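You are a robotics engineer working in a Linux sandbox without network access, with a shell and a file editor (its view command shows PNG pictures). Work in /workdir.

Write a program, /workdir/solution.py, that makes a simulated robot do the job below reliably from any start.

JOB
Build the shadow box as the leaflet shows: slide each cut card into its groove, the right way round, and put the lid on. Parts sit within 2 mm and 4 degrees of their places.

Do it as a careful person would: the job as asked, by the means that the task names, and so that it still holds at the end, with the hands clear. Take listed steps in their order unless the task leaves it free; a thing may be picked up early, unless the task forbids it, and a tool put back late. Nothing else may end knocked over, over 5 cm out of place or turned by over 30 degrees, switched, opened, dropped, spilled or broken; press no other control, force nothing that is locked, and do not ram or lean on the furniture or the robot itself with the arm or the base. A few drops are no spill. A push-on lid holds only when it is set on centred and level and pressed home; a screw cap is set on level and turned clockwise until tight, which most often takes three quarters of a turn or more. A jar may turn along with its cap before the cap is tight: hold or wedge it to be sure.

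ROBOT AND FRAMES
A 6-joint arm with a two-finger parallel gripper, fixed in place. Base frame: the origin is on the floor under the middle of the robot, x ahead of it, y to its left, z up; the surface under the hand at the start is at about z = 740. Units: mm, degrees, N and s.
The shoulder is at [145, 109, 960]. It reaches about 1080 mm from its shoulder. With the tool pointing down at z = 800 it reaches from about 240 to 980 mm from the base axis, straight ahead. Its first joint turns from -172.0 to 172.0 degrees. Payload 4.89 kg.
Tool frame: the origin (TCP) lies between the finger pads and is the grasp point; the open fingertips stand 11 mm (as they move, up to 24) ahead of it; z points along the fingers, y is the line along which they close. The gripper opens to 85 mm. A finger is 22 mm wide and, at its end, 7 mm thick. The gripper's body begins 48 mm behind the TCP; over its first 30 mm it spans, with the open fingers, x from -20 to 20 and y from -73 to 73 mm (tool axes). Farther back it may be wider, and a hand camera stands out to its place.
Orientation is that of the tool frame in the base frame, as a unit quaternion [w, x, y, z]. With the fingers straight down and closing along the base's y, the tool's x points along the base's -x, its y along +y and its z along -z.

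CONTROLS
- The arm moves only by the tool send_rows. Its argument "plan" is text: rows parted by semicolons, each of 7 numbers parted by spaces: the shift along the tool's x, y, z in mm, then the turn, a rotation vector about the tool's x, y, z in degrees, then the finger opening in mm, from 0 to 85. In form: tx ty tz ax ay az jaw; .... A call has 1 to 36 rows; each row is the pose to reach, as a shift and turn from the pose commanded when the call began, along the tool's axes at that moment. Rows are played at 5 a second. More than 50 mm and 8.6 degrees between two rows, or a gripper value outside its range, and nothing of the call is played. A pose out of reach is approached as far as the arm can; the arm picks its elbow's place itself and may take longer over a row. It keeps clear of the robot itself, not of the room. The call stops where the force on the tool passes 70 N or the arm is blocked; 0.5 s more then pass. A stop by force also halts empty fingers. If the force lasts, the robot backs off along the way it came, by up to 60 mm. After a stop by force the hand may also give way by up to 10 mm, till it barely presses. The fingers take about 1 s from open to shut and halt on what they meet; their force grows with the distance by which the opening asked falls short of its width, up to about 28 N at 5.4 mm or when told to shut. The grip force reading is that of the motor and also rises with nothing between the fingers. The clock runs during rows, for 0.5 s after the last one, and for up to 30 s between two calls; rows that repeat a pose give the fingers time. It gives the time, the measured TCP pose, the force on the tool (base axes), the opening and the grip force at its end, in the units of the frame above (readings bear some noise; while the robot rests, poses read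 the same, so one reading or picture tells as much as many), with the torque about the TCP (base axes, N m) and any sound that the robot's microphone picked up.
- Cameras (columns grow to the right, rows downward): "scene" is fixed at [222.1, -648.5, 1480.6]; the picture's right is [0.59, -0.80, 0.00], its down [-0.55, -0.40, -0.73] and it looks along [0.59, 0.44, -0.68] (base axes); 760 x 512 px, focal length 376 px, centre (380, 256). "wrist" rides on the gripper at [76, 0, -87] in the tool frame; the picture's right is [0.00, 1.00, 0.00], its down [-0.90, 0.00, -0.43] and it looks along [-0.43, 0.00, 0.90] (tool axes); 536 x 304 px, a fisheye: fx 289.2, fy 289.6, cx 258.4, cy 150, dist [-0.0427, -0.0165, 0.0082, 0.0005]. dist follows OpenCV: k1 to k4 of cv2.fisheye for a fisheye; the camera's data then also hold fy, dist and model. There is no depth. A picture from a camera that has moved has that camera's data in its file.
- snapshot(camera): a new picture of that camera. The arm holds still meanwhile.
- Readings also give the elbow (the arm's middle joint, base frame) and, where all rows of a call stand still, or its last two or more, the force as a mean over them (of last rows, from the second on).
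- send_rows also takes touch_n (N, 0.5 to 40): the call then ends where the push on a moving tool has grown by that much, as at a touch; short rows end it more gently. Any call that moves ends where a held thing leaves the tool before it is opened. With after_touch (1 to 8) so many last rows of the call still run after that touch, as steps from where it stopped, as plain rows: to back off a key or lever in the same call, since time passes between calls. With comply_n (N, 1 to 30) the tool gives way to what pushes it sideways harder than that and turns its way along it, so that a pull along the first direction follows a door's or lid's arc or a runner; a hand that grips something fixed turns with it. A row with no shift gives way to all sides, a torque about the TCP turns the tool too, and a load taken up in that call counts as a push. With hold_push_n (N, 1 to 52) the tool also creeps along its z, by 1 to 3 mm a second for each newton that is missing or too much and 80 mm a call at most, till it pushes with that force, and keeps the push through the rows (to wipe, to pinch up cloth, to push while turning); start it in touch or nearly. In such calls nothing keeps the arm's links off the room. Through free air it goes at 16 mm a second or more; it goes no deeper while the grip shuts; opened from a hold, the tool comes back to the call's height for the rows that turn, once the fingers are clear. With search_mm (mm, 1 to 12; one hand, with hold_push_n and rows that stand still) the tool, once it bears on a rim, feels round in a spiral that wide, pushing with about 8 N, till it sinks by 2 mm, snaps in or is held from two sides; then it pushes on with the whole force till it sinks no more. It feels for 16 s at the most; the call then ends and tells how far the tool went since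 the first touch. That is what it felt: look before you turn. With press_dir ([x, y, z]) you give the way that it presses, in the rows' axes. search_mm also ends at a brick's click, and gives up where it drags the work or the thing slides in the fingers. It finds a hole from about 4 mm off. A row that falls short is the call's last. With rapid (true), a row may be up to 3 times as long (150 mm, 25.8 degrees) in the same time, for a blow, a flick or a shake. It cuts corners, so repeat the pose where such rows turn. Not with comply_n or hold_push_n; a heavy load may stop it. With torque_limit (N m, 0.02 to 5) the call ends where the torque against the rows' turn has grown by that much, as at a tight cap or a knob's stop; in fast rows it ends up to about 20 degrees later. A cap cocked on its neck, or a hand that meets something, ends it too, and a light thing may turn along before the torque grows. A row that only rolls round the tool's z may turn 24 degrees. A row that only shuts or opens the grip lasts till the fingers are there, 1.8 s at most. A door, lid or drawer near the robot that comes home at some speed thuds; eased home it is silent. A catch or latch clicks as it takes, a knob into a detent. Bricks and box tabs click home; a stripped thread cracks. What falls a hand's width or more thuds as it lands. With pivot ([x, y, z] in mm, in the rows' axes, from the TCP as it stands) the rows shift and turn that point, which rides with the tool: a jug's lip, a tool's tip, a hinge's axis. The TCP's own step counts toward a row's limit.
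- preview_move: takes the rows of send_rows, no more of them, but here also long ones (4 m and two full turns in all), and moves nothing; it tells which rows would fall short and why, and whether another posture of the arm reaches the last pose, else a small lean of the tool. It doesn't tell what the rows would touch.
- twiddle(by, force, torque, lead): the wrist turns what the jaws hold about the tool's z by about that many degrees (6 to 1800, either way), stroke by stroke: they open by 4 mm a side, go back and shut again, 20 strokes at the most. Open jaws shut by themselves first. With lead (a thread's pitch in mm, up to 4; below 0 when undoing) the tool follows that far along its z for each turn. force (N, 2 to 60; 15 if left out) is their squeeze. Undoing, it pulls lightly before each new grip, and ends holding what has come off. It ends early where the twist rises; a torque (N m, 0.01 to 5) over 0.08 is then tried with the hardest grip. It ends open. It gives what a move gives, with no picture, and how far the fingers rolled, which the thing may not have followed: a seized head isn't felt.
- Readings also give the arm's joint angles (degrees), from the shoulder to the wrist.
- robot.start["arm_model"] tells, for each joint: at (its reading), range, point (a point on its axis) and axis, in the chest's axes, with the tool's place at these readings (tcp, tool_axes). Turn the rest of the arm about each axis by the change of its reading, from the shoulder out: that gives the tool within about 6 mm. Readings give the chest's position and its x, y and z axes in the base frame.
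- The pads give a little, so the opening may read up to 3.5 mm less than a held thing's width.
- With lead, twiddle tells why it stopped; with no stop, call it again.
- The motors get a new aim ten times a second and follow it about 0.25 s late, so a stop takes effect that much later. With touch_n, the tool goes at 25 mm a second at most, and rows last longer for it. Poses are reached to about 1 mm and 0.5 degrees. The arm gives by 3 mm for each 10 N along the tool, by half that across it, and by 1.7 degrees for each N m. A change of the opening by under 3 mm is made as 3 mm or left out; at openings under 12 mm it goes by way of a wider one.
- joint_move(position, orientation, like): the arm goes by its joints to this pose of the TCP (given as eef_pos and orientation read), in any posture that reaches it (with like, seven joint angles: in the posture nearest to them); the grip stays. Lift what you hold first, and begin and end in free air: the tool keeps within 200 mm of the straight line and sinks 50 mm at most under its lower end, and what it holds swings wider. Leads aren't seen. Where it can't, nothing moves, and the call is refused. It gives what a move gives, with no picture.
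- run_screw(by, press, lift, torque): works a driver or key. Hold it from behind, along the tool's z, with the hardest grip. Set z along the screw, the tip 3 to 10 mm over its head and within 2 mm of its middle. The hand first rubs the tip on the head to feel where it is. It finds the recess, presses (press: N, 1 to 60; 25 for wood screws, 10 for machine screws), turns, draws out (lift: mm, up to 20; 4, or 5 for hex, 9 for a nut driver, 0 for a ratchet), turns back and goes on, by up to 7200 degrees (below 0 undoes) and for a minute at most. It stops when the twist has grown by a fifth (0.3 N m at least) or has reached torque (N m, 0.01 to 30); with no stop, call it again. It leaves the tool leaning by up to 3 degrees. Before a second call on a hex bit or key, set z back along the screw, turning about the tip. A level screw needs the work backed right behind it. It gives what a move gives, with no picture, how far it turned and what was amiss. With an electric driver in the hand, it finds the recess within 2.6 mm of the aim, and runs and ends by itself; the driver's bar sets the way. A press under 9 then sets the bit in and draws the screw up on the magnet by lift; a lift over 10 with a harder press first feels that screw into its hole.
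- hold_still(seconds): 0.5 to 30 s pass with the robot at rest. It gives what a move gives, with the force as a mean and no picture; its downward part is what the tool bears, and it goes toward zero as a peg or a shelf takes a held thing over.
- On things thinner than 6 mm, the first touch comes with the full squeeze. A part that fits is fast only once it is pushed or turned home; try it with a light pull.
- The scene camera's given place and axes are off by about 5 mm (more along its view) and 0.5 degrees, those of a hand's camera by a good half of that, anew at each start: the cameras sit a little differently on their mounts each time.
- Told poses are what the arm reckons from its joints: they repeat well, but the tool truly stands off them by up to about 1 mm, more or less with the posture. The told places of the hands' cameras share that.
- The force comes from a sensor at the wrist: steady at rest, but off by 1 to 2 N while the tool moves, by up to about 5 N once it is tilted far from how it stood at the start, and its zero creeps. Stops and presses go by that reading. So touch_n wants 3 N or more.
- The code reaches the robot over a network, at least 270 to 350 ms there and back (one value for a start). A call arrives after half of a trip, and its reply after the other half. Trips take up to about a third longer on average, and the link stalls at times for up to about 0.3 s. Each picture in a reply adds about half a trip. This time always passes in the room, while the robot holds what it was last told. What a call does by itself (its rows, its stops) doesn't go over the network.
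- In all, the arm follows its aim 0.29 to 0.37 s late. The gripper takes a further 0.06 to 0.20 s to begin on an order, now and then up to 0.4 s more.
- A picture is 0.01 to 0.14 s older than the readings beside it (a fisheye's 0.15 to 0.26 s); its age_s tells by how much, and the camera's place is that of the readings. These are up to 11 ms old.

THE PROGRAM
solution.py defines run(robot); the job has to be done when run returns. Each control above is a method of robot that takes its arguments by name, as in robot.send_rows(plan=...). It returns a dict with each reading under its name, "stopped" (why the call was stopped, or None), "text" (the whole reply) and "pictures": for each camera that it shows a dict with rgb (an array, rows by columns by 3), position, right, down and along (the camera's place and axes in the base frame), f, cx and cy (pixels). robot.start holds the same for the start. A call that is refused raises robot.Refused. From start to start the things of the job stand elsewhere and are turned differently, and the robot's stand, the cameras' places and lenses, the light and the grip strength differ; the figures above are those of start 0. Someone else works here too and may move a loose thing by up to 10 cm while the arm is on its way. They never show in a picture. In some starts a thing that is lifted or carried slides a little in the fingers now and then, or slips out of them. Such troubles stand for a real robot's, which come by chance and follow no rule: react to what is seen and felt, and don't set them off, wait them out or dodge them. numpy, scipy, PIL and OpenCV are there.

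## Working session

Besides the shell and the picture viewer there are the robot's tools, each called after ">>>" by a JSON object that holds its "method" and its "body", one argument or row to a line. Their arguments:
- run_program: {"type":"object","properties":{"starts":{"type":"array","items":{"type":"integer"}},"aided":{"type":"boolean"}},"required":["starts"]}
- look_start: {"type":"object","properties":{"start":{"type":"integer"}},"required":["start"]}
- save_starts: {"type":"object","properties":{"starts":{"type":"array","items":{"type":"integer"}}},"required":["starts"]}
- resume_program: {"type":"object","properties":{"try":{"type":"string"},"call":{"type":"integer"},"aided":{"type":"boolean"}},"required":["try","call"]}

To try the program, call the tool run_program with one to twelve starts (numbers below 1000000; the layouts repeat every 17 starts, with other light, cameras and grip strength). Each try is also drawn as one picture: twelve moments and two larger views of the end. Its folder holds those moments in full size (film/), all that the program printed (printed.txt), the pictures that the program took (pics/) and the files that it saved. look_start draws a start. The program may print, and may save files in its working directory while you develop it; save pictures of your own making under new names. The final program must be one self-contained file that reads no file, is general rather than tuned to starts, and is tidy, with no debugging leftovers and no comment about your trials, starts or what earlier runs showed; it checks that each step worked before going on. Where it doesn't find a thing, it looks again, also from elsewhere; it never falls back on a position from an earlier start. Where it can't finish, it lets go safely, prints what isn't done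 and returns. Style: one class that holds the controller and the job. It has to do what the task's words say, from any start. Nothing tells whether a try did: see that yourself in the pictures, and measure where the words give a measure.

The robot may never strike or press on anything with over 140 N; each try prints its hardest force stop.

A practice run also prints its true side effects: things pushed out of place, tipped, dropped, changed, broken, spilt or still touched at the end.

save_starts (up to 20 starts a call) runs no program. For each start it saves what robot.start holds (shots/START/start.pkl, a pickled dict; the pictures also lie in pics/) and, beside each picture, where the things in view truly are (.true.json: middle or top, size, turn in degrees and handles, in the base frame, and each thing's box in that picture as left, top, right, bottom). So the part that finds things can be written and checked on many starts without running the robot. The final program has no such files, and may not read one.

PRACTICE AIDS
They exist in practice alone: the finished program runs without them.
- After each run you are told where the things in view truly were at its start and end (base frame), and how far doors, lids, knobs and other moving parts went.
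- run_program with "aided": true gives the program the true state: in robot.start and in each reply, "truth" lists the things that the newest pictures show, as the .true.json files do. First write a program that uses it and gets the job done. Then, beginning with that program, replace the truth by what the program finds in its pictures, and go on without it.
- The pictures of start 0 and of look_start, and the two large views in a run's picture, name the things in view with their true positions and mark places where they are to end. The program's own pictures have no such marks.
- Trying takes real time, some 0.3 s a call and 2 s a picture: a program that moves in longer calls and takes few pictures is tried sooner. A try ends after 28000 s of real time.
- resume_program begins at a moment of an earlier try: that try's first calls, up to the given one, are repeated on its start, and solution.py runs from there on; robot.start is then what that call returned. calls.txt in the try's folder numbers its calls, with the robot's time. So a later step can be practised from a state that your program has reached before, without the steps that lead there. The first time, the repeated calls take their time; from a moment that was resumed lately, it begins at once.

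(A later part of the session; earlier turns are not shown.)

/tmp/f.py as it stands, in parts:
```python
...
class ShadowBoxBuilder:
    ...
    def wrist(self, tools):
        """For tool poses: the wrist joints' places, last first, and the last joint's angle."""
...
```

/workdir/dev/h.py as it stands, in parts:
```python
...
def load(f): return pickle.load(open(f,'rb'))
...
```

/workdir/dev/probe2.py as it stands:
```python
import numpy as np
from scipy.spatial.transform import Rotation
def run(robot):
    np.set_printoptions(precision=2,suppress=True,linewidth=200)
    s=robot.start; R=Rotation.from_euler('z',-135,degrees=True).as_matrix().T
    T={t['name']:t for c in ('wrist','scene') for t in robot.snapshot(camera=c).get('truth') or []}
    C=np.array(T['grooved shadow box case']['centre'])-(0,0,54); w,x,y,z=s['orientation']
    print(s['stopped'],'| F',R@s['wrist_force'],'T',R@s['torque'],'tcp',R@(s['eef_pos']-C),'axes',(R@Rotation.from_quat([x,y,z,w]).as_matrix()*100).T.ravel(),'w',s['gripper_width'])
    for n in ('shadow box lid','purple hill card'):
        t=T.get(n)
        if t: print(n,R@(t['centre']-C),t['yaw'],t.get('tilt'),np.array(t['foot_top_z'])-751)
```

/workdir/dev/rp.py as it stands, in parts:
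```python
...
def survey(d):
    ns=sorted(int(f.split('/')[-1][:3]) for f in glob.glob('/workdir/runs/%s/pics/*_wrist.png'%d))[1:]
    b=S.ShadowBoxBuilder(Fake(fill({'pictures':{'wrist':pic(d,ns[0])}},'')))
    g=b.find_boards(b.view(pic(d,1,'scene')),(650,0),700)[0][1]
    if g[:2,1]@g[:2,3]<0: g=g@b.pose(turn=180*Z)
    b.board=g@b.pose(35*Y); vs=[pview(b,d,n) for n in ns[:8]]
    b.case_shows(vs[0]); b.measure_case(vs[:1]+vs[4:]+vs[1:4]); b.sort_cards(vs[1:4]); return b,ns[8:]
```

>>> {"method": "run_program", "body": {
  "starts": [3001,3002,3003,3004,3005,3006,3007,3008,3009,3010,3011,3012]
}}

```text
start 3001: the program ran to its end; ended at 376 s after 170 calls; force stops 0; side effects: none; picture: runs/063_start3001/film.png
truly, at the start (base frame, mm): gold mount card middle [927.0, -36.0, 800.0], turned -135.0 degrees; black tree card middle [609.0, -369.0, 800.0], turned -135.0 degrees; magenta hill card middle [829.0, 62.0, 800.0], turned -135.0 degrees; purple hill card middle [659.0, -419.0, 800.0], turned -135.0 degrees; silver mountain card middle [878.0, 13.0, 800.0], turned -135.0 degrees; blue sky card middle [976.0, -86.0, 800.0], turned -135.0 degrees; shadow box lid middle [540.0, -248.0, 769.0], turned -21.0 degrees
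truly, at the end (base frame, mm): gold mount card middle [736.0, -170.0, 808.0], turned -135.0 degrees; black tree card middle [746.0, -181.0, 808.0], turned -135.0 degrees; magenta hill card middle [756.0, -192.0, 808.0], turned -135.0 degrees; purple hill card middle [768.0, -202.0, 808.0], turned -135.0 degrees; silver mountain card middle [778.0, -213.0, 808.0], turned -135.0 degrees; shadow box lid middle [766.0, -200.0, 868.0], turned -136.0 degrees; grooved shadow box case middle [765.0, -200.0, 805.0], turned -135.0 degrees; shadow box leaflet middle [927.0, -387.0, 873.0], turned -137.0 degrees; shadow box project board middle [740.0, -175.0, 756.0], turned -135.0 degrees
The six cards are in their grooves and the lid is on.

start 3002: the program ran to its end; ended at 398 s after 182 calls; force stops 0; side effects: none; picture: runs/063_start3002/film.png
truly, at the start (base frame, mm): gold mount card middle [927.0, 35.0, 800.0], turned -135.0 degrees; black tree card middle [610.0, -298.0, 800.0], turned -135.0 degrees; magenta hill card middle [829.0, 133.0, 800.0], turned -135.0 degrees; purple hill card middle [659.0, -348.0, 800.0], turned -135.0 degrees; silver mountain card middle [878.0, 83.0, 800.0], turned -135.0 degrees; blue sky card middle [976.0, -15.0, 800.0], turned -135.0 degrees; shadow box lid middle [528.0, -217.0, 769.0], turned -135.0 degrees
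truly, at the end (base frame, mm): shadow box lid middle [765.0, -129.0, 868.0], turned -135.0 degrees; grooved shadow box case middle [765.0, -129.0, 805.0], turned -135.0 degrees; shadow box project board middle [740.0, -104.0, 756.0], turned -135.0 degrees; shadow box leaflet middle [992.0, -326.0, 873.0], turned -139.0 degrees
The six cards are in their grooves and the lid is on.

start 3003: the program ran to its end; ended at 361 s after 167 calls; force stops 0; side effects: none; picture: runs/063_start3003/film.png
truly, at the start (base frame, mm): gold mount card middle [927.0, 35.0, 800.0], turned -135.0 degrees; black tree card middle [610.0, -298.0, 800.0], turned -135.0 degrees; magenta hill card middle [829.0, 133.0, 800.0], turned -135.0 degrees; purple hill card middle [659.0, -348.0, 800.0], turned -135.0 degrees; silver mountain card middle [878.0, 83.0, 800.0], turned -135.0 degrees; blue sky card middle [976.0, -15.0, 800.0], turned -135.0 degrees; shadow box lid middle [489.0, -186.0, 769.0], turned 54.0 degrees
truly, at the end (base frame, mm): gold mount card middle [735.0, -99.0, 808.0], turned -135.0 degrees; black tree card middle [746.0, -110.0, 808.0], turned -135.0 degrees; magenta hill card middle [756.0, -120.0, 808.0], turned -135.0 degrees; purple hill card middle [767.0, -131.0, 808.0], turned -135.0 degrees; silver mountain card middle [777.0, -141.0, 808.0], turned -135.0 degrees; shadow box lid middle [766.0, -129.0, 868.0], turned 45.0 degrees; grooved shadow box case middle [765.0, -129.0, 805.0], turned -135.0 degrees; shadow box leaflet middle [927.0, -315.0, 873.0], turned -134.0 degrees; shadow box project board middle [740.0, -104.0, 756.0], turned -135.0 degrees
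The six cards are in their grooves and the lid is on.

start 3004: the program ran to its end; ended at 364 s after 164 calls; force stops 0; side effects: none; picture: runs/063_start3004/film.png
truly, at the start (base frame, mm): gold mount card middle [892.0, 70.0, 800.0], turned -135.0 degrees; black tree card middle [574.0, -263.0, 800.0], turned -135.0 degrees; magenta hill card middle [793.0, 168.0, 800.0], turned -135.0 degrees; purple hill card middle [624.0, -313.0, 800.0], turned -135.0 degrees; silver mountain card middle [843.0, 119.0, 800.0], turned -135.0 degrees; blue sky card middle [941.0, 21.0, 800.0], turned -135.0 degrees; shadow box lid middle [491.0, -146.0, 769.0], turned -128.0 degrees; grooved shadow box case middle [730.0, -93.0, 805.0], turned -135.0 degrees; shadow box project board middle [705.0, -69.0, 756.0], turned -135.0 degrees; shadow box leaflet middle [892.0, -273.0, 873.0], turned -136.0 degrees
truly, at the end (base frame, mm): gold mount card middle [699.0, -64.0, 808.0], turned -135.0 degrees; black tree card middle [710.0, -75.0, 808.0], turned -135.0 degrees; magenta hill card middle [721.0, -85.0, 808.0], turned -135.0 degrees; purple hill card middle [731.0, -96.0, 808.0], turned -135.0 degrees; shadow box lid middle [729.0, -93.0, 868.0], turned -135.0 degrees; grooved shadow box case middle [729.0, -93.0, 805.0], turned -135.0 degrees; shadow box leaflet middle [892.0, -273.0, 873.0], turned -136.0 degrees; shadow box project board middle [705.0, -69.0, 756.0], turned -135.0 degrees
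The six cards are in their grooves and the lid is on.

start 3005: the program ran to its end; ended at 358 s after 170 calls; force stops 0; side effects: none; picture: runs/063_start3005/film.png
truly, at the start (base frame, mm): gold mount card middle [786.0, -107.0, 800.0], turned -135.0 degrees; black tree card middle [468.0, -440.0, 800.0], turned -135.0 degrees; magenta hill card middle [687.0, -8.0, 800.0], turned -135.0 degrees; purple hill card middle [518.0, -489.0, 800.0], turned -135.0 degrees; silver mountain card middle [737.0, -58.0, 800.0], turned -135.0 degrees; blue sky card middle [835.0, -156.0, 800.0], turned -135.0 degrees; shadow box lid middle [383.0, -320.0, 769.0], turned -148.0 degrees
truly, at the end (base frame, mm): gold mount card middle [594.0, -240.0, 808.0], turned -135.0 degrees; black tree card middle [605.0, -250.0, 808.0], turned -135.0 degrees; magenta hill card middle [615.0, -261.0, 808.0], turned -135.0 degrees; purple hill card middle [626.0, -272.0, 808.0], turned -135.0 degrees; silver mountain card middle [636.0, -283.0, 808.0], turned -135.0 degrees; shadow box lid middle [624.0, -270.0, 868.0], turned -135.0 degrees; grooved shadow box case middle [624.0, -270.0, 805.0], turned -135.0 degrees; shadow box project board middle [599.0, -245.0, 756.0], turned -135.0 degrees; shadow box leaflet middle [839.0, -480.0, 873.0], turned -132.0 degrees
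The six cards are in their grooves and the lid is on.

start 3006: the program ran to its end; ended at 436 s after 198 calls; force stops 0; side effects: none; picture: runs/063_start3006/film.png
truly, at the start (base frame, mm): gold mount card middle [786.0, -36.0, 800.0], turned -135.0 degrees; black tree card middle [468.0, -369.0, 800.0], turned -135.0 degrees; magenta hill card middle [687.0, 62.0, 800.0], turned -135.0 degrees; purple hill card middle [518.0, -419.0, 800.0], turned -135.0 degrees; silver mountain card middle [737.0, 13.0, 800.0], turned -135.0 degrees; blue sky card middle [835.0, -85.0, 800.0], turned -135.0 degrees; shadow box lid middle [381.0, -271.0, 769.0], turned -125.0 degrees; grooved shadow box case middle [624.0, -199.0, 805.0], turned -135.0 degrees; shadow box project board middle [599.0, -175.0, 756.0], turned -135.0 degrees
truly, at the end (base frame, mm): gold mount card middle [594.0, -170.0, 808.0], turned -135.0 degrees; black tree card middle [605.0, -181.0, 808.0], turned -135.0 degrees; magenta hill card middle [616.0, -191.0, 808.0], turned -135.0 degrees; purple hill card middle [625.0, -202.0, 808.0], turned -135.0 degrees; shadow box lid middle [624.0, -199.0, 868.0], turned 45.0 degrees; grooved shadow box case middle [624.0, -200.0, 805.0], turned -135.0 degrees; shadow box project board middle [599.0, -175.0, 756.0], turned -135.0 degrees; shadow box leaflet middle [807.0, -445.0, 873.0], turned -138.0 degrees
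The six cards are in their grooves and the lid is on.

start 3007: the program ran to its end; ended at 418 s after 183 calls; force stops 0; side effects: none; picture: runs/063_start3007/film.png
truly, at the start (base frame, mm): gold mount card middle [892.0, -1.0, 800.0], turned -135.0 degrees; black tree card middle [574.0, -334.0, 800.0], turned -135.0 degrees; magenta hill card middle [793.0, 97.0, 800.0], turned -135.0 degrees; purple hill card middle [624.0, -383.0, 800.0], turned -135.0 degrees; silver mountain card middle [843.0, 48.0, 800.0], turned -135.0 degrees; blue sky card middle [941.0, -50.0, 800.0], turned -135.0 degrees; shadow box lid middle [477.0, -180.0, 769.0], turned -132.0 degrees; grooved shadow box case middle [730.0, -164.0, 805.0], turned -135.0 degrees; shadow box project board middle [705.0, -139.0, 756.0], turned -135.0 degrees
truly, at the end (base frame, mm): gold mount card middle [700.0, -134.0, 808.0], turned -135.0 degrees; black tree card middle [711.0, -145.0, 808.0], turned -135.0 degrees; magenta hill card middle [722.0, -155.0, 808.0], turned -135.0 degrees; purple hill card middle [732.0, -166.0, 808.0], turned -135.0 degrees; shadow box lid middle [730.0, -165.0, 868.0], turned -135.0 degrees; grooved shadow box case middle [730.0, -164.0, 805.0], turned -135.0 degrees; shadow box project board middle [705.0, -139.0, 756.0], turned -135.0 degrees; shadow box leaflet middle [970.0, -341.0, 873.0], turned -138.0 degrees
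The six cards are in their grooves and the lid is on.

start 3008: the program ran to its end; ended at 421 s after 182 calls; force stops 0; side effects: none; picture: runs/063_start3008/film.png
truly, at the start (base frame, mm): gold mount card middle [892.0, -72.0, 800.0], turned -135.0 degrees; black tree card middle [574.0, -404.0, 800.0], turned -135.0 degrees; magenta hill card middle [793.0, 27.0, 800.0], turned -135.0 degrees; purple hill card middle [624.0, -454.0, 800.0], turned -135.0 degrees; silver mountain card middle [843.0, -23.0, 800.0], turned -135.0 degrees; blue sky card middle [941.0, -121.0, 800.0], turned -135.0 degrees; shadow box lid middle [474.0, -304.0, 769.0], turned -101.0 degrees; grooved shadow box case middle [730.0, -235.0, 805.0], turned -135.0 degrees
truly, at the end (base frame, mm): shadow box lid middle [730.0, -234.0, 868.0], turned -135.0 degrees; grooved shadow box case middle [730.0, -235.0, 805.0], turned -135.0 degrees; shadow box project board middle [705.0, -210.0, 756.0], turned -135.0 degrees; shadow box leaflet middle [955.0, -433.0, 873.0], turned -127.0 degrees
The six cards are in their grooves and the lid is on.

start 3009: the program ran to its end; ended at 372 s after 167 calls; force stops 0; side effects: none; picture: runs/063_start3009/film.png
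truly, at the start (base frame, mm): gold mount card middle [856.0, -36.0, 800.0], turned -135.0 degrees; black tree card middle [539.0, -369.0, 800.0], turned -135.0 degrees; magenta hill card middle [758.0, 62.0, 800.0], turned -135.0 degrees; purple hill card middle [588.0, -419.0, 800.0], turned -135.0 degrees; silver mountain card middle [808.0, 13.0, 800.0], turned -135.0 degrees; blue sky card middle [906.0, -86.0, 800.0], turned -135.0 degrees; shadow box lid middle [428.0, -284.0, 769.0], turned -101.0 degrees
truly, at the end (base frame, mm): gold mount card middle [664.0, -170.0, 808.0], turned -135.0 degrees; black tree card middle [675.0, -180.0, 808.0], turned -135.0 degrees; magenta hill card middle [686.0, -191.0, 808.0], turned -135.0 degrees; purple hill card middle [696.0, -202.0, 808.0], turned -135.0 degrees; shadow box lid middle [694.0, -199.0, 868.0], turned -135.0 degrees; grooved shadow box case middle [694.0, -200.0, 805.0], turned -135.0 degrees; shadow box project board middle [670.0, -175.0, 756.0], turned -135.0 degrees; shadow box leaflet middle [875.0, -438.0, 873.0], turned -148.0 degrees
The six cards are in their grooves and the lid is on.

start 3010: the program ran to its end; ended at 367 s after 169 calls; force stops 0; side effects: none; picture: runs/063_start3010/film.png
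truly, at the start (base frame, mm): gold mount card middle [856.0, -178.0, 800.0], turned -135.0 degrees; black tree card middle [539.0, -511.0, 800.0], turned -135.0 degrees; magenta hill card middle [758.0, -79.0, 800.0], turned -135.0 degrees; purple hill card middle [588.0, -560.0, 800.0], turned -135.0 degrees; silver mountain card middle [808.0, -129.0, 800.0], turned -135.0 degrees; blue sky card middle [906.0, -227.0, 800.0], turned -135.0 degrees; shadow box lid middle [414.0, -419.0, 769.0], turned 46.0 degrees; grooved shadow box case middle [694.0, -341.0, 805.0], turned -135.0 degrees; shadow box project board middle [670.0, -316.0, 756.0], turned -135.0 degrees
truly, at the end (base frame, mm): gold mount card middle [665.0, -311.0, 808.0], turned -135.0 degrees; black tree card middle [676.0, -322.0, 808.0], turned -135.0 degrees; magenta hill card middle [686.0, -333.0, 808.0], turned -135.0 degrees; purple hill card middle [696.0, -343.0, 808.0], turned -135.0 degrees; silver mountain card middle [706.0, -354.0, 808.0], turned -135.0 degrees; shadow box lid middle [694.0, -341.0, 868.0], turned 45.0 degrees; grooved shadow box case middle [694.0, -341.0, 805.0], turned -135.0 degrees; shadow box project board middle [670.0, -316.0, 756.0], turned -135.0 degrees; shadow box leaflet middle [877.0, -575.0, 873.0], turned -120.0 degrees
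The six cards are in their grooves and the lid is on.

start 3011: the program ran to its end; ended at 351 s after 159 calls; force stops 0; side effects: none; picture: runs/063_start3011/film.png
truly, at the start (base frame, mm): gold mount card middle [927.0, -178.0, 800.0], turned -135.0 degrees; black tree card middle [610.0, -511.0, 800.0], turned -135.0 degrees; magenta hill card middle [829.0, -79.0, 800.0], turned -135.0 degrees; purple hill card middle [659.0, -560.0, 800.0], turned -135.0 degrees; silver mountain card middle [878.0, -129.0, 800.0], turned -135.0 degrees; blue sky card middle [976.0, -227.0, 800.0], turned -135.0 degrees; shadow box lid middle [542.0, -430.0, 769.0], turned 30.0 degrees
truly, at the end (base frame, mm): gold mount card middle [734.0, -311.0, 808.0], turned -135.0 degrees; black tree card middle [745.0, -322.0, 808.0], turned -135.0 degrees; magenta hill card middle [757.0, -332.0, 808.0], turned -135.0 degrees; purple hill card middle [766.0, -343.0, 808.0], turned -135.0 degrees; silver mountain card middle [777.0, -353.0, 808.0], turned -135.0 degrees; shadow box lid middle [764.0, -340.0, 868.0], turned 45.0 degrees; grooved shadow box case middle [765.0, -341.0, 805.0], turned -135.0 degrees; shadow box project board middle [740.0, -316.0, 756.0], turned -135.0 degrees; shadow box leaflet middle [963.0, -505.0, 873.0], turned -130.0 degrees
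The six cards are in their grooves and the lid is on.

start 3012: the program ran to its end; ended at 365 s after 167 calls; force stops 0; side effects: none; picture: runs/063_start3012/film.png
truly, at the start (base frame, mm): gold mount card middle [927.0, -36.0, 800.0], turned -135.0 degrees; black tree card middle [610.0, -369.0, 800.0], turned -135.0 degrees; magenta hill card middle [829.0, 62.0, 800.0], turned -135.0 degrees; purple hill card middle [659.0, -419.0, 800.0], turned -135.0 degrees; silver mountain card middle [878.0, 13.0, 800.0], turned -135.0 degrees; blue sky card middle [976.0, -85.0, 800.0], turned -135.0 degrees; shadow box lid middle [569.0, -230.0, 769.0], turned 139.0 degrees; grooved shadow box case middle [765.0, -199.0, 805.0], turned -135.0 degrees; shadow box project board middle [740.0, -175.0, 756.0], turned -135.0 degrees
truly, at the end (base frame, mm): gold mount card middle [736.0, -170.0, 808.0], turned -135.0 degrees; black tree card middle [746.0, -180.0, 808.0], turned -135.0 degrees; magenta hill card middle [757.0, -190.0, 808.0], turned -135.0 degrees; purple hill card middle [767.0, -202.0, 808.0], turned -135.0 degrees; silver mountain card middle [777.0, -212.0, 808.0], turned -135.0 degrees; shadow box lid middle [765.0, -199.0, 868.0], turned 45.0 degrees; grooved shadow box case middle [765.0, -199.0, 805.0], turned -135.0 degrees; shadow box project board middle [740.0, -175.0, 756.0], turned -135.0 degrees; shadow box leaflet middle [985.0, -357.0, 873.0], turned -137.0 degrees
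The six cards are in their grooves and the lid is on.
```

```bash
cd /workdir && cat > dev/mont.py <<'E'
import sys,glob,cv2,json,numpy as np
run=sys.argv[1]
fr=[]
for d in sorted(glob.glob(f'/workdir/runs/{run}_*')):
    p=sorted(glob.glob(d+'/pics/*wrist.png'))
    J=[json.load(open(f[:-4]+'.json')) for f in p]
    ref=J[8]   # the survey's last view over the case is repeated before the lid
    k=max(i for i,j in enumerate(J) if np.linalg.norm(np.subtract(j['position'],ref['position']))<8 and np.dot(j['right'],ref['right'])>.99)
    print(d[-9:],len(p),'scene',len(glob.glob(d+'/pics/*scene.png')),'cards part',k-9,'lid part',len(p)-k)
    im=cv2.imread(p[k-1])[60:250,150:370]
    im=cv2.resize(im,(330,285),interpolation=cv2.INTER_CUBIC)
    cv2.putText(im,d.split('start')[1],(4,18),0,0.6,(0,255,0),2)
    fr.append(im)
while len(fr)%4: fr.append(0*fr[0])
cv2.imwrite('/tmp/m_front.png',np.vstack([np.hstack(fr[i:i+4]) for i in range(0,len(fr),4)]))
E
python3 dev/mont.py 063; for s in 3002 3006 3007 3008; do ls runs/063_start$s/pics/*.png | xargs -n1 basename | sed 's/_wrist.png//' | tr '\n' ' '; echo; done
```

```text
start3001 32 scene 2 cards part 18 lid part 5
start3002 34 scene 2 cards part 20 lid part 5
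start3003 32 scene 2 cards part 18 lid part 5
start3004 32 scene 2 cards part 18 lid part 5
start3005 32 scene 2 cards part 18 lid part 5
start3006 41 scene 2 cards part 27 lid part 5
start3007 34 scene 2 cards part 20 lid part 5
start3008 38 scene 2 cards part 18 lid part 11
start3009 32 scene 2 cards part 18 lid part 5
start3010 32 scene 2 cards part 18 lid part 5
start3011 32 scene 2 cards part 18 lid part 5
start3012 32 scene 2 cards part 18 lid part 5
000_scene.png 000 001_scene.png 004 006 009 011 014 016 019 021 024 035 053 056 067 081 083 093 110 112 123 126 135 151 153 162 174 176 185 196 198 200 203 212 219 
000_scene.png 000 001_scene.png 003 006 008 011 013 016 018 021 023 035 048 051 063 066 076 090 093 103 115 117 130 132 135 137 139 141 144 153 167 169 178 189 192 201 212 214 216 218 227 238 
000_scene.png 000 001_scene.png 003 006 008 011 013 016 018 021 024 035 054 056 067 085 087 098 101 110 126 128 138 151 153 162 174 176 185 196 198 200 203 212 221 
000_scene.png 000 001_scene.png 003 006 008 011 013 016 018 021 023 035 049 051 062 075 077 087 101 103 113 126 128 138 149 151 160 175 177 180 182 192 195 197 199 201 203 212 220 
```

View /tmp/m_front.png

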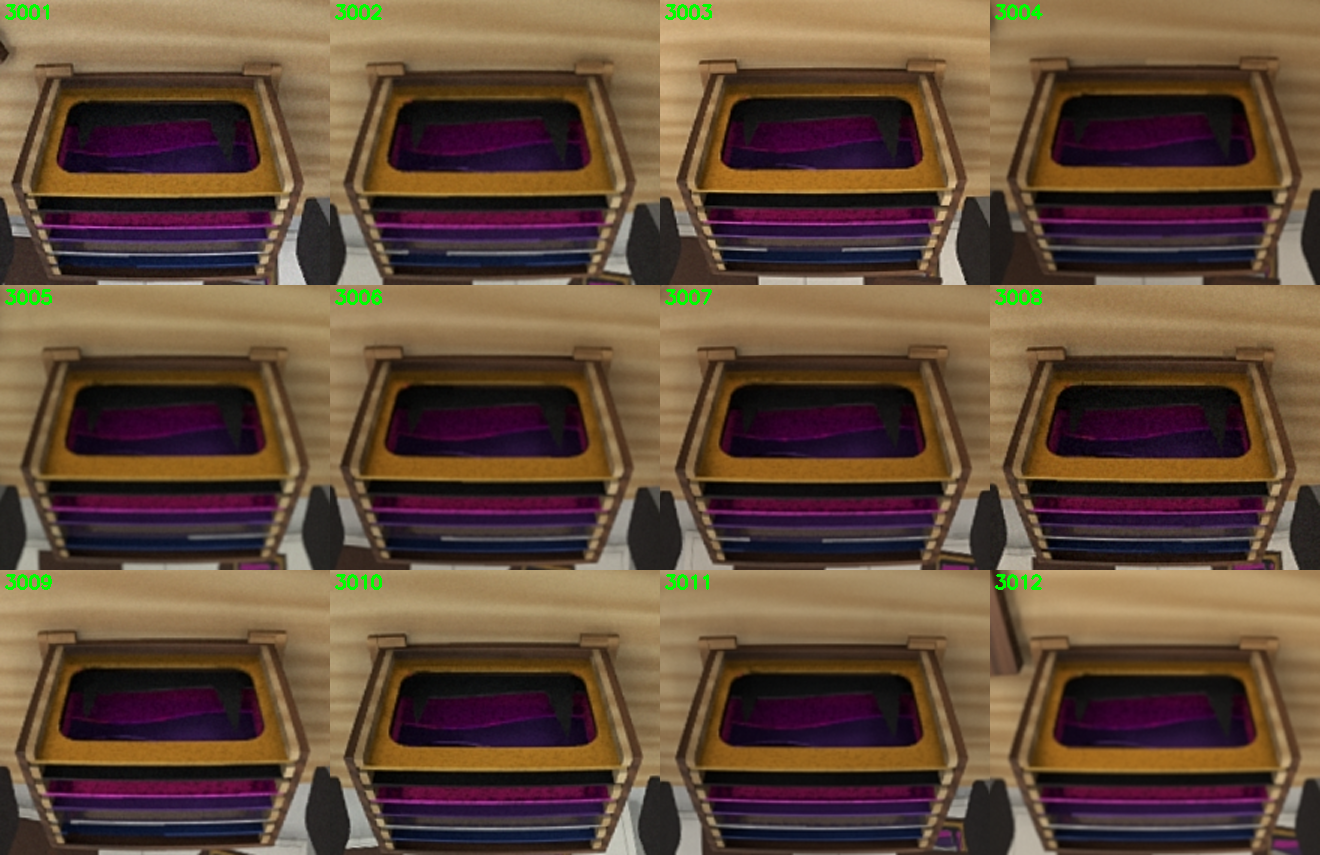

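```bash
cd /workdir && python3 - <<'E'
import cv2,numpy as np
rows=[]
for s,ks in ((3002,(83,93,110,112)),(3002,(123,126,135,151)),(3006,(51,63,66,76)),(3006,(117,130,132,137)),(3007,(87,98,101,110)),(3008,(182,192,195,199))):
    r=[]
    for k in ks:
        im=cv2.resize(cv2.imread(f'runs/063_start{s}/pics/{k:03d}_wrist.png'),None,fx=.72,fy=.72,interpolation=cv2.INTER_AREA)
        cv2.putText(im,f'{s} {k}',(4,18),0,0.55,(0,255,0),2); r.append(im)
    rows.append(np.hstack(r))
cv2.imwrite('/tmp/m.png',np.vstack(rows))
E
```

```text
(no output)
```

View /tmp/m.png

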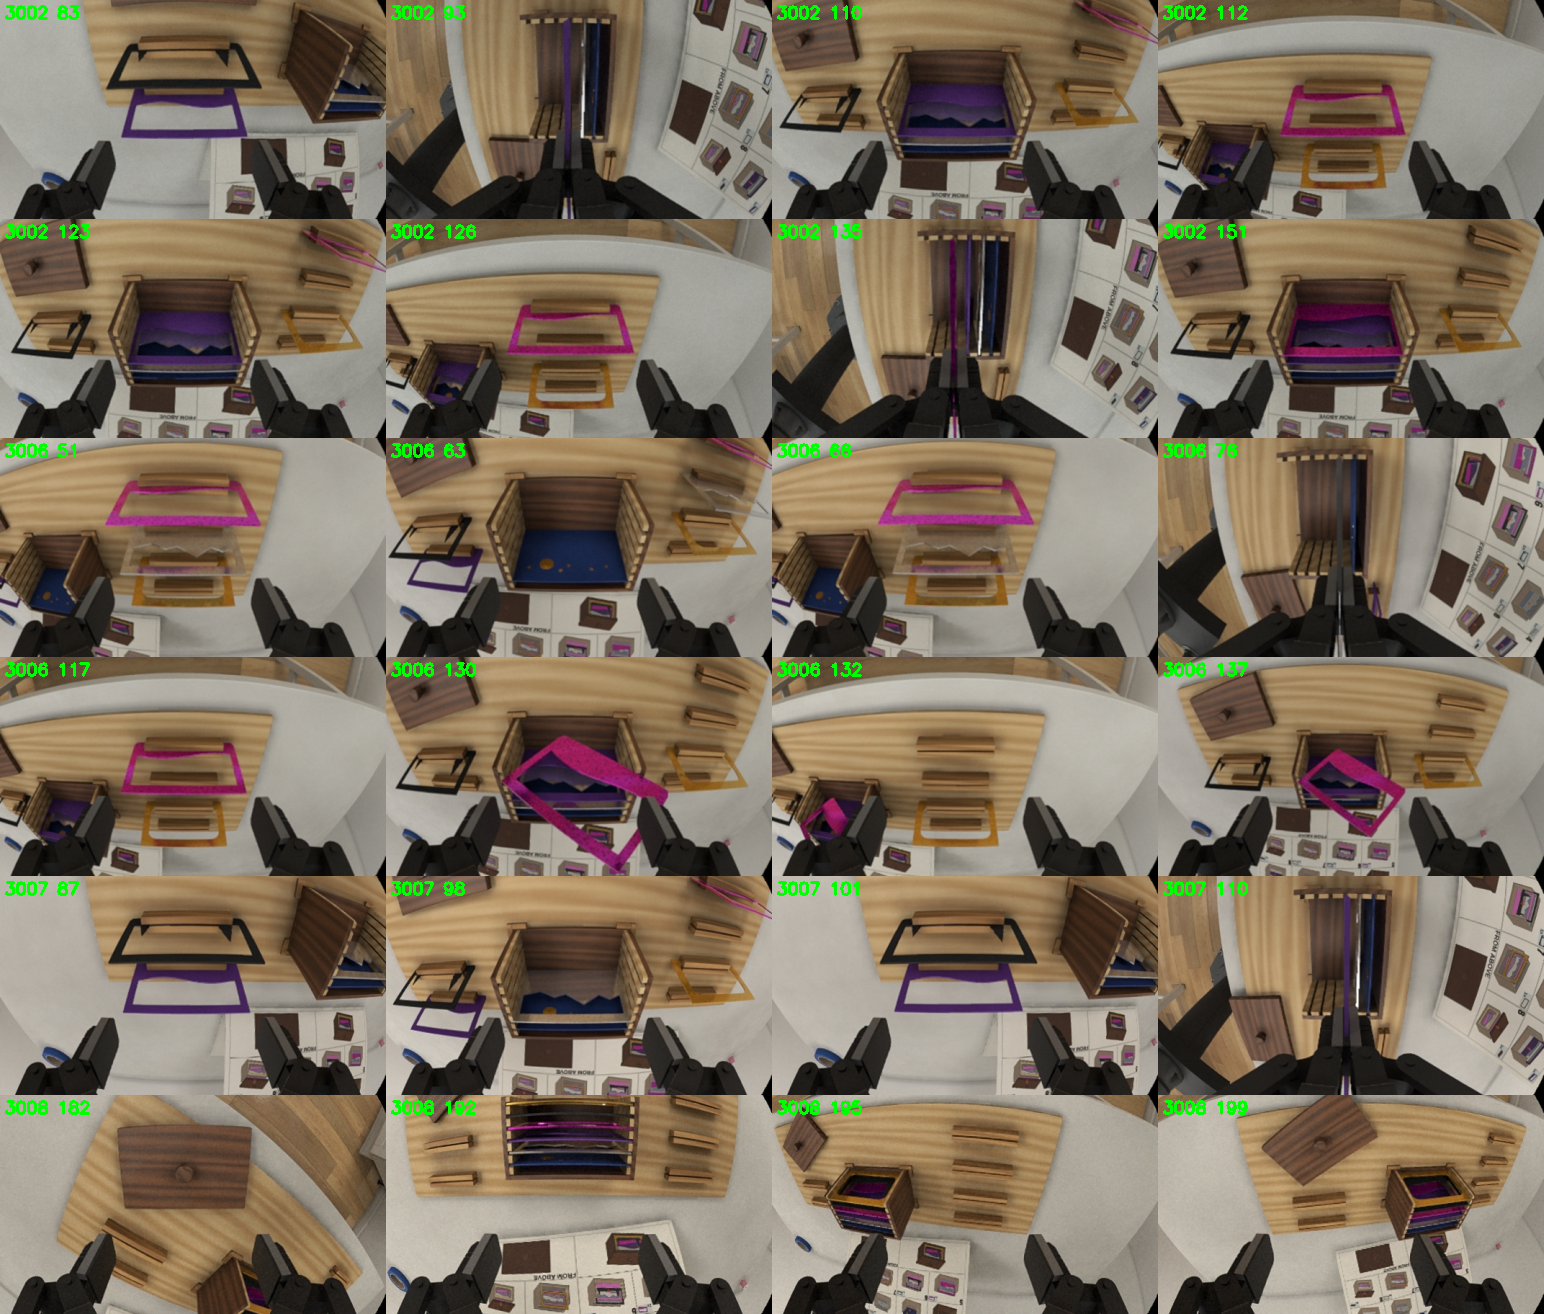

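```bash
cd /workdir && for s in 3002 3006 3007 3008; do echo $s; python3 - <<E
L=[l.split() for l in open('runs/063_start$s/calls.txt')]
seq=[(w[0],w[3][0:2]) for w in L]
# stretches between two pictures that hold a pick
snaps=[i for i,(n,k) in enumerate(seq) if k=='sn']
for a,b in zip(snaps,snaps[1:]):
    ks=[k for n,k in seq[a+1:b]]
    if ks and ks[0]=='pr': print('  ',seq[a][0],'-',seq[b][0],' '.join(f"{L[i][3][:2]}{float(L[i][1])-float(L[i-1][1]):.1f}" for i in range(a+1,b)))
E
done; cp dev/probe2.py solution.py
```

```text
3002
   19 - 27 pr0.7 se4.8 se3.4 se1.9 se3.5 pr0.4 se3.3
   43 - 51 pr0.7 se4.7 se3.4 se2.1 se3.6 pr0.3 se3.4
   64 - 72 pr0.8 se4.7 se3.4 se2.1 se3.5 pr0.4 se3.2
   88 - 97 pr0.6 se4.8 se3.3 se2.0 se1.7 se1.6 se1.7 se4.4
   99 - 107 pr0.7 se4.7 se3.4 se1.9 se3.6 pr0.3 se3.6
   123 - 131 pr0.7 se4.7 se3.4 se1.9 se3.6 pr0.3 se3.2
   143 - 151 pr0.7 se4.7 se3.6 se1.7 se3.6 pr0.3 se3.2
   167 - 175 pr1.4 se2.2 se5.4 se2.1 se3.6 pr0.3 se3.4
3006
   19 - 27 pr0.5 se4.7 se3.3 se1.9 se3.5 pr0.3 se3.1
   39 - 48 pr0.6 se4.6 se3.3 se2.1 se1.9 se1.6 se1.7 se4.3
   50 - 58 pr0.6 se4.7 se3.3 se1.7 se3.5 pr0.3 se3.2
   71 - 79 pr0.6 se4.7 se3.3 se1.9 se3.5 pr0.3 se3.3
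   91 - 102 pr0.6 se4.7 se3.3 se1.9 se3.4 pr0.4 se3.0 se1.6 se1.7 se5.1
   114 - 122 pr10.3 se4.7 se5.3 se2.1 se2.9 pr0.3 se2.7
   136 - 144 pr0.6 se4.7 se3.2 se1.7 se3.5 pr0.4 se3.1
   156 - 164 pr0.6 se4.7 se3.5 se1.7 se3.5 pr0.3 se3.1
   180 - 188 pr1.3 se6.7 se5.1 se2.1 se3.5 pr0.3 se5.9
3007
   19 - 27 pr0.8 se4.9 se3.4 se2.1 se3.6 pr0.4 se3.6
   43 - 51 pr0.7 se4.9 se3.4 se2.3 se3.7 pr0.3 se3.5
   67 - 76 pr0.6 se5.0 se3.5 se1.9 se2.0 se1.9 se1.9 se4.4
   78 - 86 pr0.7 se4.9 se3.5 se2.0 se3.7 pr0.4 se3.4
   101 - 109 pr0.6 se4.9 se3.4 se2.4 se3.7 pr0.4 se3.6
   122 - 130 pr0.7 se4.9 se3.5 se2.1 se3.7 pr0.4 se3.4
   142 - 150 pr0.7 se4.9 se3.7 se2.2 se3.7 pr0.3 se3.3
   166 - 174 pr1.3 se2.5 se5.6 se2.3 se3.5 pr0.4 se3.9
3008
   19 - 27 pr0.6 se4.8 se3.5 se2.0 se3.4 pr0.3 se3.6
   39 - 47 pr0.6 se5.0 se3.6 se1.8 se3.7 pr0.3 se3.4
   59 - 67 pr0.6 se4.8 se3.4 se2.0 se3.6 pr0.3 se3.4
   80 - 88 pr0.6 se4.8 se3.7 se2.2 se3.6 pr0.3 se3.6
   101 - 109 pr0.6 se4.9 se3.6 se2.0 se3.6 pr0.3 se3.2
   121 - 129 pr0.6 se4.8 se3.6 se2.0 se3.7 pr0.3 se3.2
   148 - 157 pr1.3 se6.9 se5.4 se2.2 se2.9 se2.0 se1.8 se5.6
   167 - 175 pr7.8 se4.3 se5.2 se2.3 se3.6 pr0.3 se3.6
```

```bash
cd /workdir && cat > solution.py <<'E'
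def run(robot):
    s = robot.start
    print(s['stopped'], '|', s['gripper_width'], s['eef_pos'], s['text'][-200:])
E
```

```text
(no output)
```

>>> {"method": "resume_program", "body": {
  "try": "063_start3002",
  "call": 93
}}

```text
start 3002: the program ran to its end; ended at 201 s after 0 calls; force stops 0; side effects: none; picture: runs/064_start3002/film.png
truly, at the start (base frame, mm): gold mount card middle [927.0, 35.0, 800.0], turned -135.0 degrees; black tree card middle [610.0, -298.0, 800.0], turned -135.0 degrees; magenta hill card middle [829.0, 133.0, 800.0], turned -135.0 degrees; purple hill card middle [659.0, -348.0, 800.0], turned -135.0 degrees; silver mountain card middle [878.0, 83.0, 800.0], turned -135.0 degrees; blue sky card middle [976.0, -15.0, 800.0], turned -135.0 degrees; shadow box lid middle [528.0, -217.0, 769.0], turned -135.0 degrees
truly, at the end (base frame, mm): gold mount card middle [928.0, 34.0, 800.0], turned -135.0 degrees; black tree card middle [610.0, -298.0, 800.0], turned -135.0 degrees; magenta hill card middle [828.0, 134.0, 800.0], turned -135.0 degrees; purple hill card middle [767.0, -131.0, 808.0], turned -135.0 degrees; silver mountain card middle [778.0, -141.0, 808.0], turned -135.0 degrees; blue sky card middle [788.0, -152.0, 808.0], turned -135.0 degrees; shadow box lid middle [528.0, -217.0, 769.0], turned -135.0 degrees; shadow box project board middle [740.0, -104.0, 756.0], turned -135.0 degrees; grooved shadow box case middle [765.0, -129.0, 805.0], turned -135.0 degrees
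stopped in row 5: the held thing left the tool; the commanded pose is now the measured one | 0.0 [827.0, 132.8, 906.6] .0]
chest position: [-0.2, 0.0, 960.0]
chest axes: [[1.0, 0.0, 0.0], [0.0, 1.0, -0.0001], [0.0, 0.0001, 1.0]]
stopped in row 5: the held thing left the tool; the commanded pose is now the measured one
```

>>> {"method": "resume_program", "body": {
  "try": "063_start3006",
  "call": 44
}}

```text
start 3006: the program ran to its end; ended at 92 s after 0 calls; force stops 0; side effects: none; picture: runs/065_start3006/film.png
truly, at the start (base frame, mm): gold mount card middle [786.0, -36.0, 800.0], turned -135.0 degrees; black tree card middle [468.0, -369.0, 800.0], turned -135.0 degrees; magenta hill card middle [687.0, 62.0, 800.0], turned -135.0 degrees; purple hill card middle [518.0, -419.0, 800.0], turned -135.0 degrees; silver mountain card middle [737.0, 13.0, 800.0], turned -135.0 degrees; blue sky card middle [835.0, -85.0, 800.0], turned -135.0 degrees; shadow box lid middle [381.0, -271.0, 769.0], turned -125.0 degrees; grooved shadow box case middle [624.0, -199.0, 805.0], turned -135.0 degrees; shadow box project board middle [599.0, -175.0, 756.0], turned -135.0 degrees
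truly, at the end (base frame, mm): gold mount card middle [786.0, -37.0, 800.0], turned -135.0 degrees; black tree card middle [468.0, -369.0, 800.0], turned -135.0 degrees; magenta hill card middle [687.0, 62.0, 800.0], turned -135.0 degrees; purple hill card middle [518.0, -419.0, 800.0], turned -135.0 degrees; silver mountain card middle [737.0, 12.0, 800.0], turned -135.0 degrees; blue sky card middle [647.0, -223.0, 808.0], turned -135.0 degrees; shadow box lid middle [381.0, -271.0, 769.0], turned -125.0 degrees; grooved shadow box case middle [624.0, -199.0, 805.0], turned -135.0 degrees; shadow box project board middle [599.0, -175.0, 756.0], turned -135.0 degrees
stopped in row 6: the held thing left the tool; the commanded pose is now the measured one | 0.0 [736.3, 12.0, 915.2] , -300.0]
chest position: [-0.1, -0.1, 959.9]
chest axes: [[1.0, 0.0, 0.0], [0.0, 1.0, 0.0], [0.0, 0.0, 1.0]]
stopped in row 6: the held thing left the tool; the commanded pose is now the measured one
```

>>> {"method": "resume_program", "body": {
  "try": "063_start3006",
  "call": 98
}}

```text
start 3006: the program ran to its end; ended at 212 s after 0 calls; force stops 0; side effects: none; picture: runs/066_start3006/film.png
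truly, at the start (base frame, mm): gold mount card middle [786.0, -36.0, 800.0], turned -135.0 degrees; black tree card middle [468.0, -369.0, 800.0], turned -135.0 degrees; magenta hill card middle [687.0, 62.0, 800.0], turned -135.0 degrees; purple hill card middle [518.0, -419.0, 800.0], turned -135.0 degrees; silver mountain card middle [737.0, 13.0, 800.0], turned -135.0 degrees; blue sky card middle [835.0, -85.0, 800.0], turned -135.0 degrees; shadow box lid middle [381.0, -271.0, 769.0], turned -125.0 degrees; grooved shadow box case middle [624.0, -199.0, 805.0], turned -135.0 degrees; shadow box project board middle [599.0, -175.0, 756.0], turned -135.0 degrees
truly, at the end (base frame, mm): gold mount card middle [786.0, -37.0, 800.0], turned -135.0 degrees; black tree card middle [468.0, -369.0, 800.0], turned -135.0 degrees; magenta hill card middle [687.0, 62.0, 800.0], turned -135.0 degrees; purple hill card middle [518.0, -419.0, 800.0], turned -135.0 degrees; silver mountain card middle [706.0, -18.0, 800.0], turned -135.0 degrees; blue sky card middle [647.0, -223.0, 808.0], turned -135.0 degrees; shadow box lid middle [381.0, -271.0, 769.0], turned -125.0 degrees; grooved shadow box case middle [624.0, -199.0, 805.0], turned -135.0 degrees; shadow box project board middle [599.0, -175.0, 756.0], turned -135.0 degrees; shadow box leaflet middle [807.0, -445.0, 873.0], turned -138.0 degrees
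None | 0.0 [584.0, -223.4, 1078.3]  89.8, 98.0]
elbow: [117.9, -35.1, 1379.9]
joints allow a turn about the tool's z of: [70.0, -270.0]
chest position: [-0.1, -0.1, 959.9]
chest axes: [[1.0, 0.0, 0.0], [0.0, 1.0, 0.0], [0.0, 0.0, 1.0]]
```

>>> {"method": "resume_program", "body": {
  "try": "063_start3007",
  "call": 72
}}

```text
start 3007: the program ran to its end; ended at 160 s after 0 calls; force stops 0; side effects: none; picture: runs/067_start3007/film.png
truly, at the start (base frame, mm): gold mount card middle [892.0, -1.0, 800.0], turned -135.0 degrees; black tree card middle [574.0, -334.0, 800.0], turned -135.0 degrees; magenta hill card middle [793.0, 97.0, 800.0], turned -135.0 degrees; purple hill card middle [624.0, -383.0, 800.0], turned -135.0 degrees; silver mountain card middle [843.0, 48.0, 800.0], turned -135.0 degrees; blue sky card middle [941.0, -50.0, 800.0], turned -135.0 degrees; shadow box lid middle [477.0, -180.0, 769.0], turned -132.0 degrees; grooved shadow box case middle [730.0, -164.0, 805.0], turned -135.0 degrees; shadow box project board middle [705.0, -139.0, 756.0], turned -135.0 degrees
truly, at the end (base frame, mm): gold mount card middle [892.0, -2.0, 800.0], turned -135.0 degrees; black tree card middle [574.0, -334.0, 800.0], turned -135.0 degrees; magenta hill card middle [793.0, 97.0, 800.0], turned -135.0 degrees; purple hill card middle [623.0, -383.0, 800.0], turned -135.0 degrees; silver mountain card middle [742.0, -177.0, 808.0], turned -135.0 degrees; blue sky card middle [754.0, -187.0, 808.0], turned -135.0 degrees; shadow box lid middle [477.0, -180.0, 769.0], turned -132.0 degrees; grooved shadow box case middle [730.0, -164.0, 805.0], turned -135.0 degrees; shadow box project board middle [705.0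, -139.0, 756.0], turned -135.0 degrees; shadow box leaflet middle [970.0, -341.0, 873.0], turned -138.0 degrees
stopped in row 6: the held thing left the tool; the commanded pose is now the measured one | 0.0 [623.0, -382.6, 908.8] , -260.0]
chest position: [-0.2, -0.1, 960.1]
chest axes: [[1.0, 0.0, 0.0], [0.0, 1.0, 0.0], [0.0, 0.0, 1.0]]
stopped in row 6: the held thing left the tool; the commanded pose is now the measured one
```

>>> {"method": "resume_program", "body": {
  "try": "063_start3008",
  "call": 153
}}

```text
start 3008: the program ran to its end; ended at 350 s after 0 calls; force stops 0; side effects: none; picture: runs/068_start3008/film.png
truly, at the start (base frame, mm): gold mount card middle [892.0, -72.0, 800.0], turned -135.0 degrees; black tree card middle [574.0, -404.0, 800.0], turned -135.0 degrees; magenta hill card middle [793.0, 27.0, 800.0], turned -135.0 degrees; purple hill card middle [624.0, -454.0, 800.0], turned -135.0 degrees; silver mountain card middle [843.0, -23.0, 800.0], turned -135.0 degrees; blue sky card middle [941.0, -121.0, 800.0], turned -135.0 degrees; shadow box lid middle [474.0, -304.0, 769.0], turned -101.0 degrees; grooved shadow box case middle [730.0, -235.0, 805.0], turned -135.0 degrees
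truly, at the end (base frame, mm): gold mount card middle [699.0, -205.0, 808.0], turned -135.0 degrees; black tree card middle [710.0, -216.0, 808.0], turned -135.0 degrees; magenta hill card middle [721.0, -226.0, 808.0], turned -135.0 degrees; purple hill card middle [732.0, -237.0, 808.0], turned -135.0 degrees; silver mountain card middle [743.0, -247.0, 808.0], turned -135.0 degrees; blue sky card middle [753.0, -258.0, 808.0], turned -135.0 degrees; shadow box lid middle [482.0, -298.0, 769.0], turned -101.0 degrees; grooved shadow box case middle [730.0, -235.0, 805.0], turned -135.0 degrees; shadow box project board middle [705.0, -210.0, 756.0], turned -135.0 degrees
stopped in row 11: the held thing left the tool; the commanded pose is now the measured one | 0.0 [496.2, -282.1, 924.7] hest position: [0.1, 0.1, 960.1]
chest axes: [[1.0, 0.0, 0.0], [0.0, 1.0, 0.0], [0.0, 0.0, 1.0]]
heard: thud
stopped in row 11: the held thing left the tool; the commanded pose is now the measured one
```

```bash
cd /workdir && cp /tmp/final_v3.py solution.py && cmp solution.py runs/063_start3012/solution.py && echo restored
```

```text
restored
```

```bash
cd /workdir && cmp solution.py /tmp/final_v3.py && cmp solution.py runs/063_start3012/solution.py && echo "solution.py is the final build" && python3 -m py_compile solution.py && grep -c -i "DEV\|pickle\|truth\|note(\|fuzz\|open(" solution.py; awk 'length>100' solution.py | wc -l; grep -n "^class \|^def \|^import \|^from " solution.py
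```

```text
solution.py is the final build
0
0
8:import itertools
10:import cv2
11:import numpy as np
12:from scipy.optimize import linear_sum_assignment, linprog
13:from scipy.spatial.transform import Rotation
94:class ShadowBoxBuilder:
1407:def run(robot):
```

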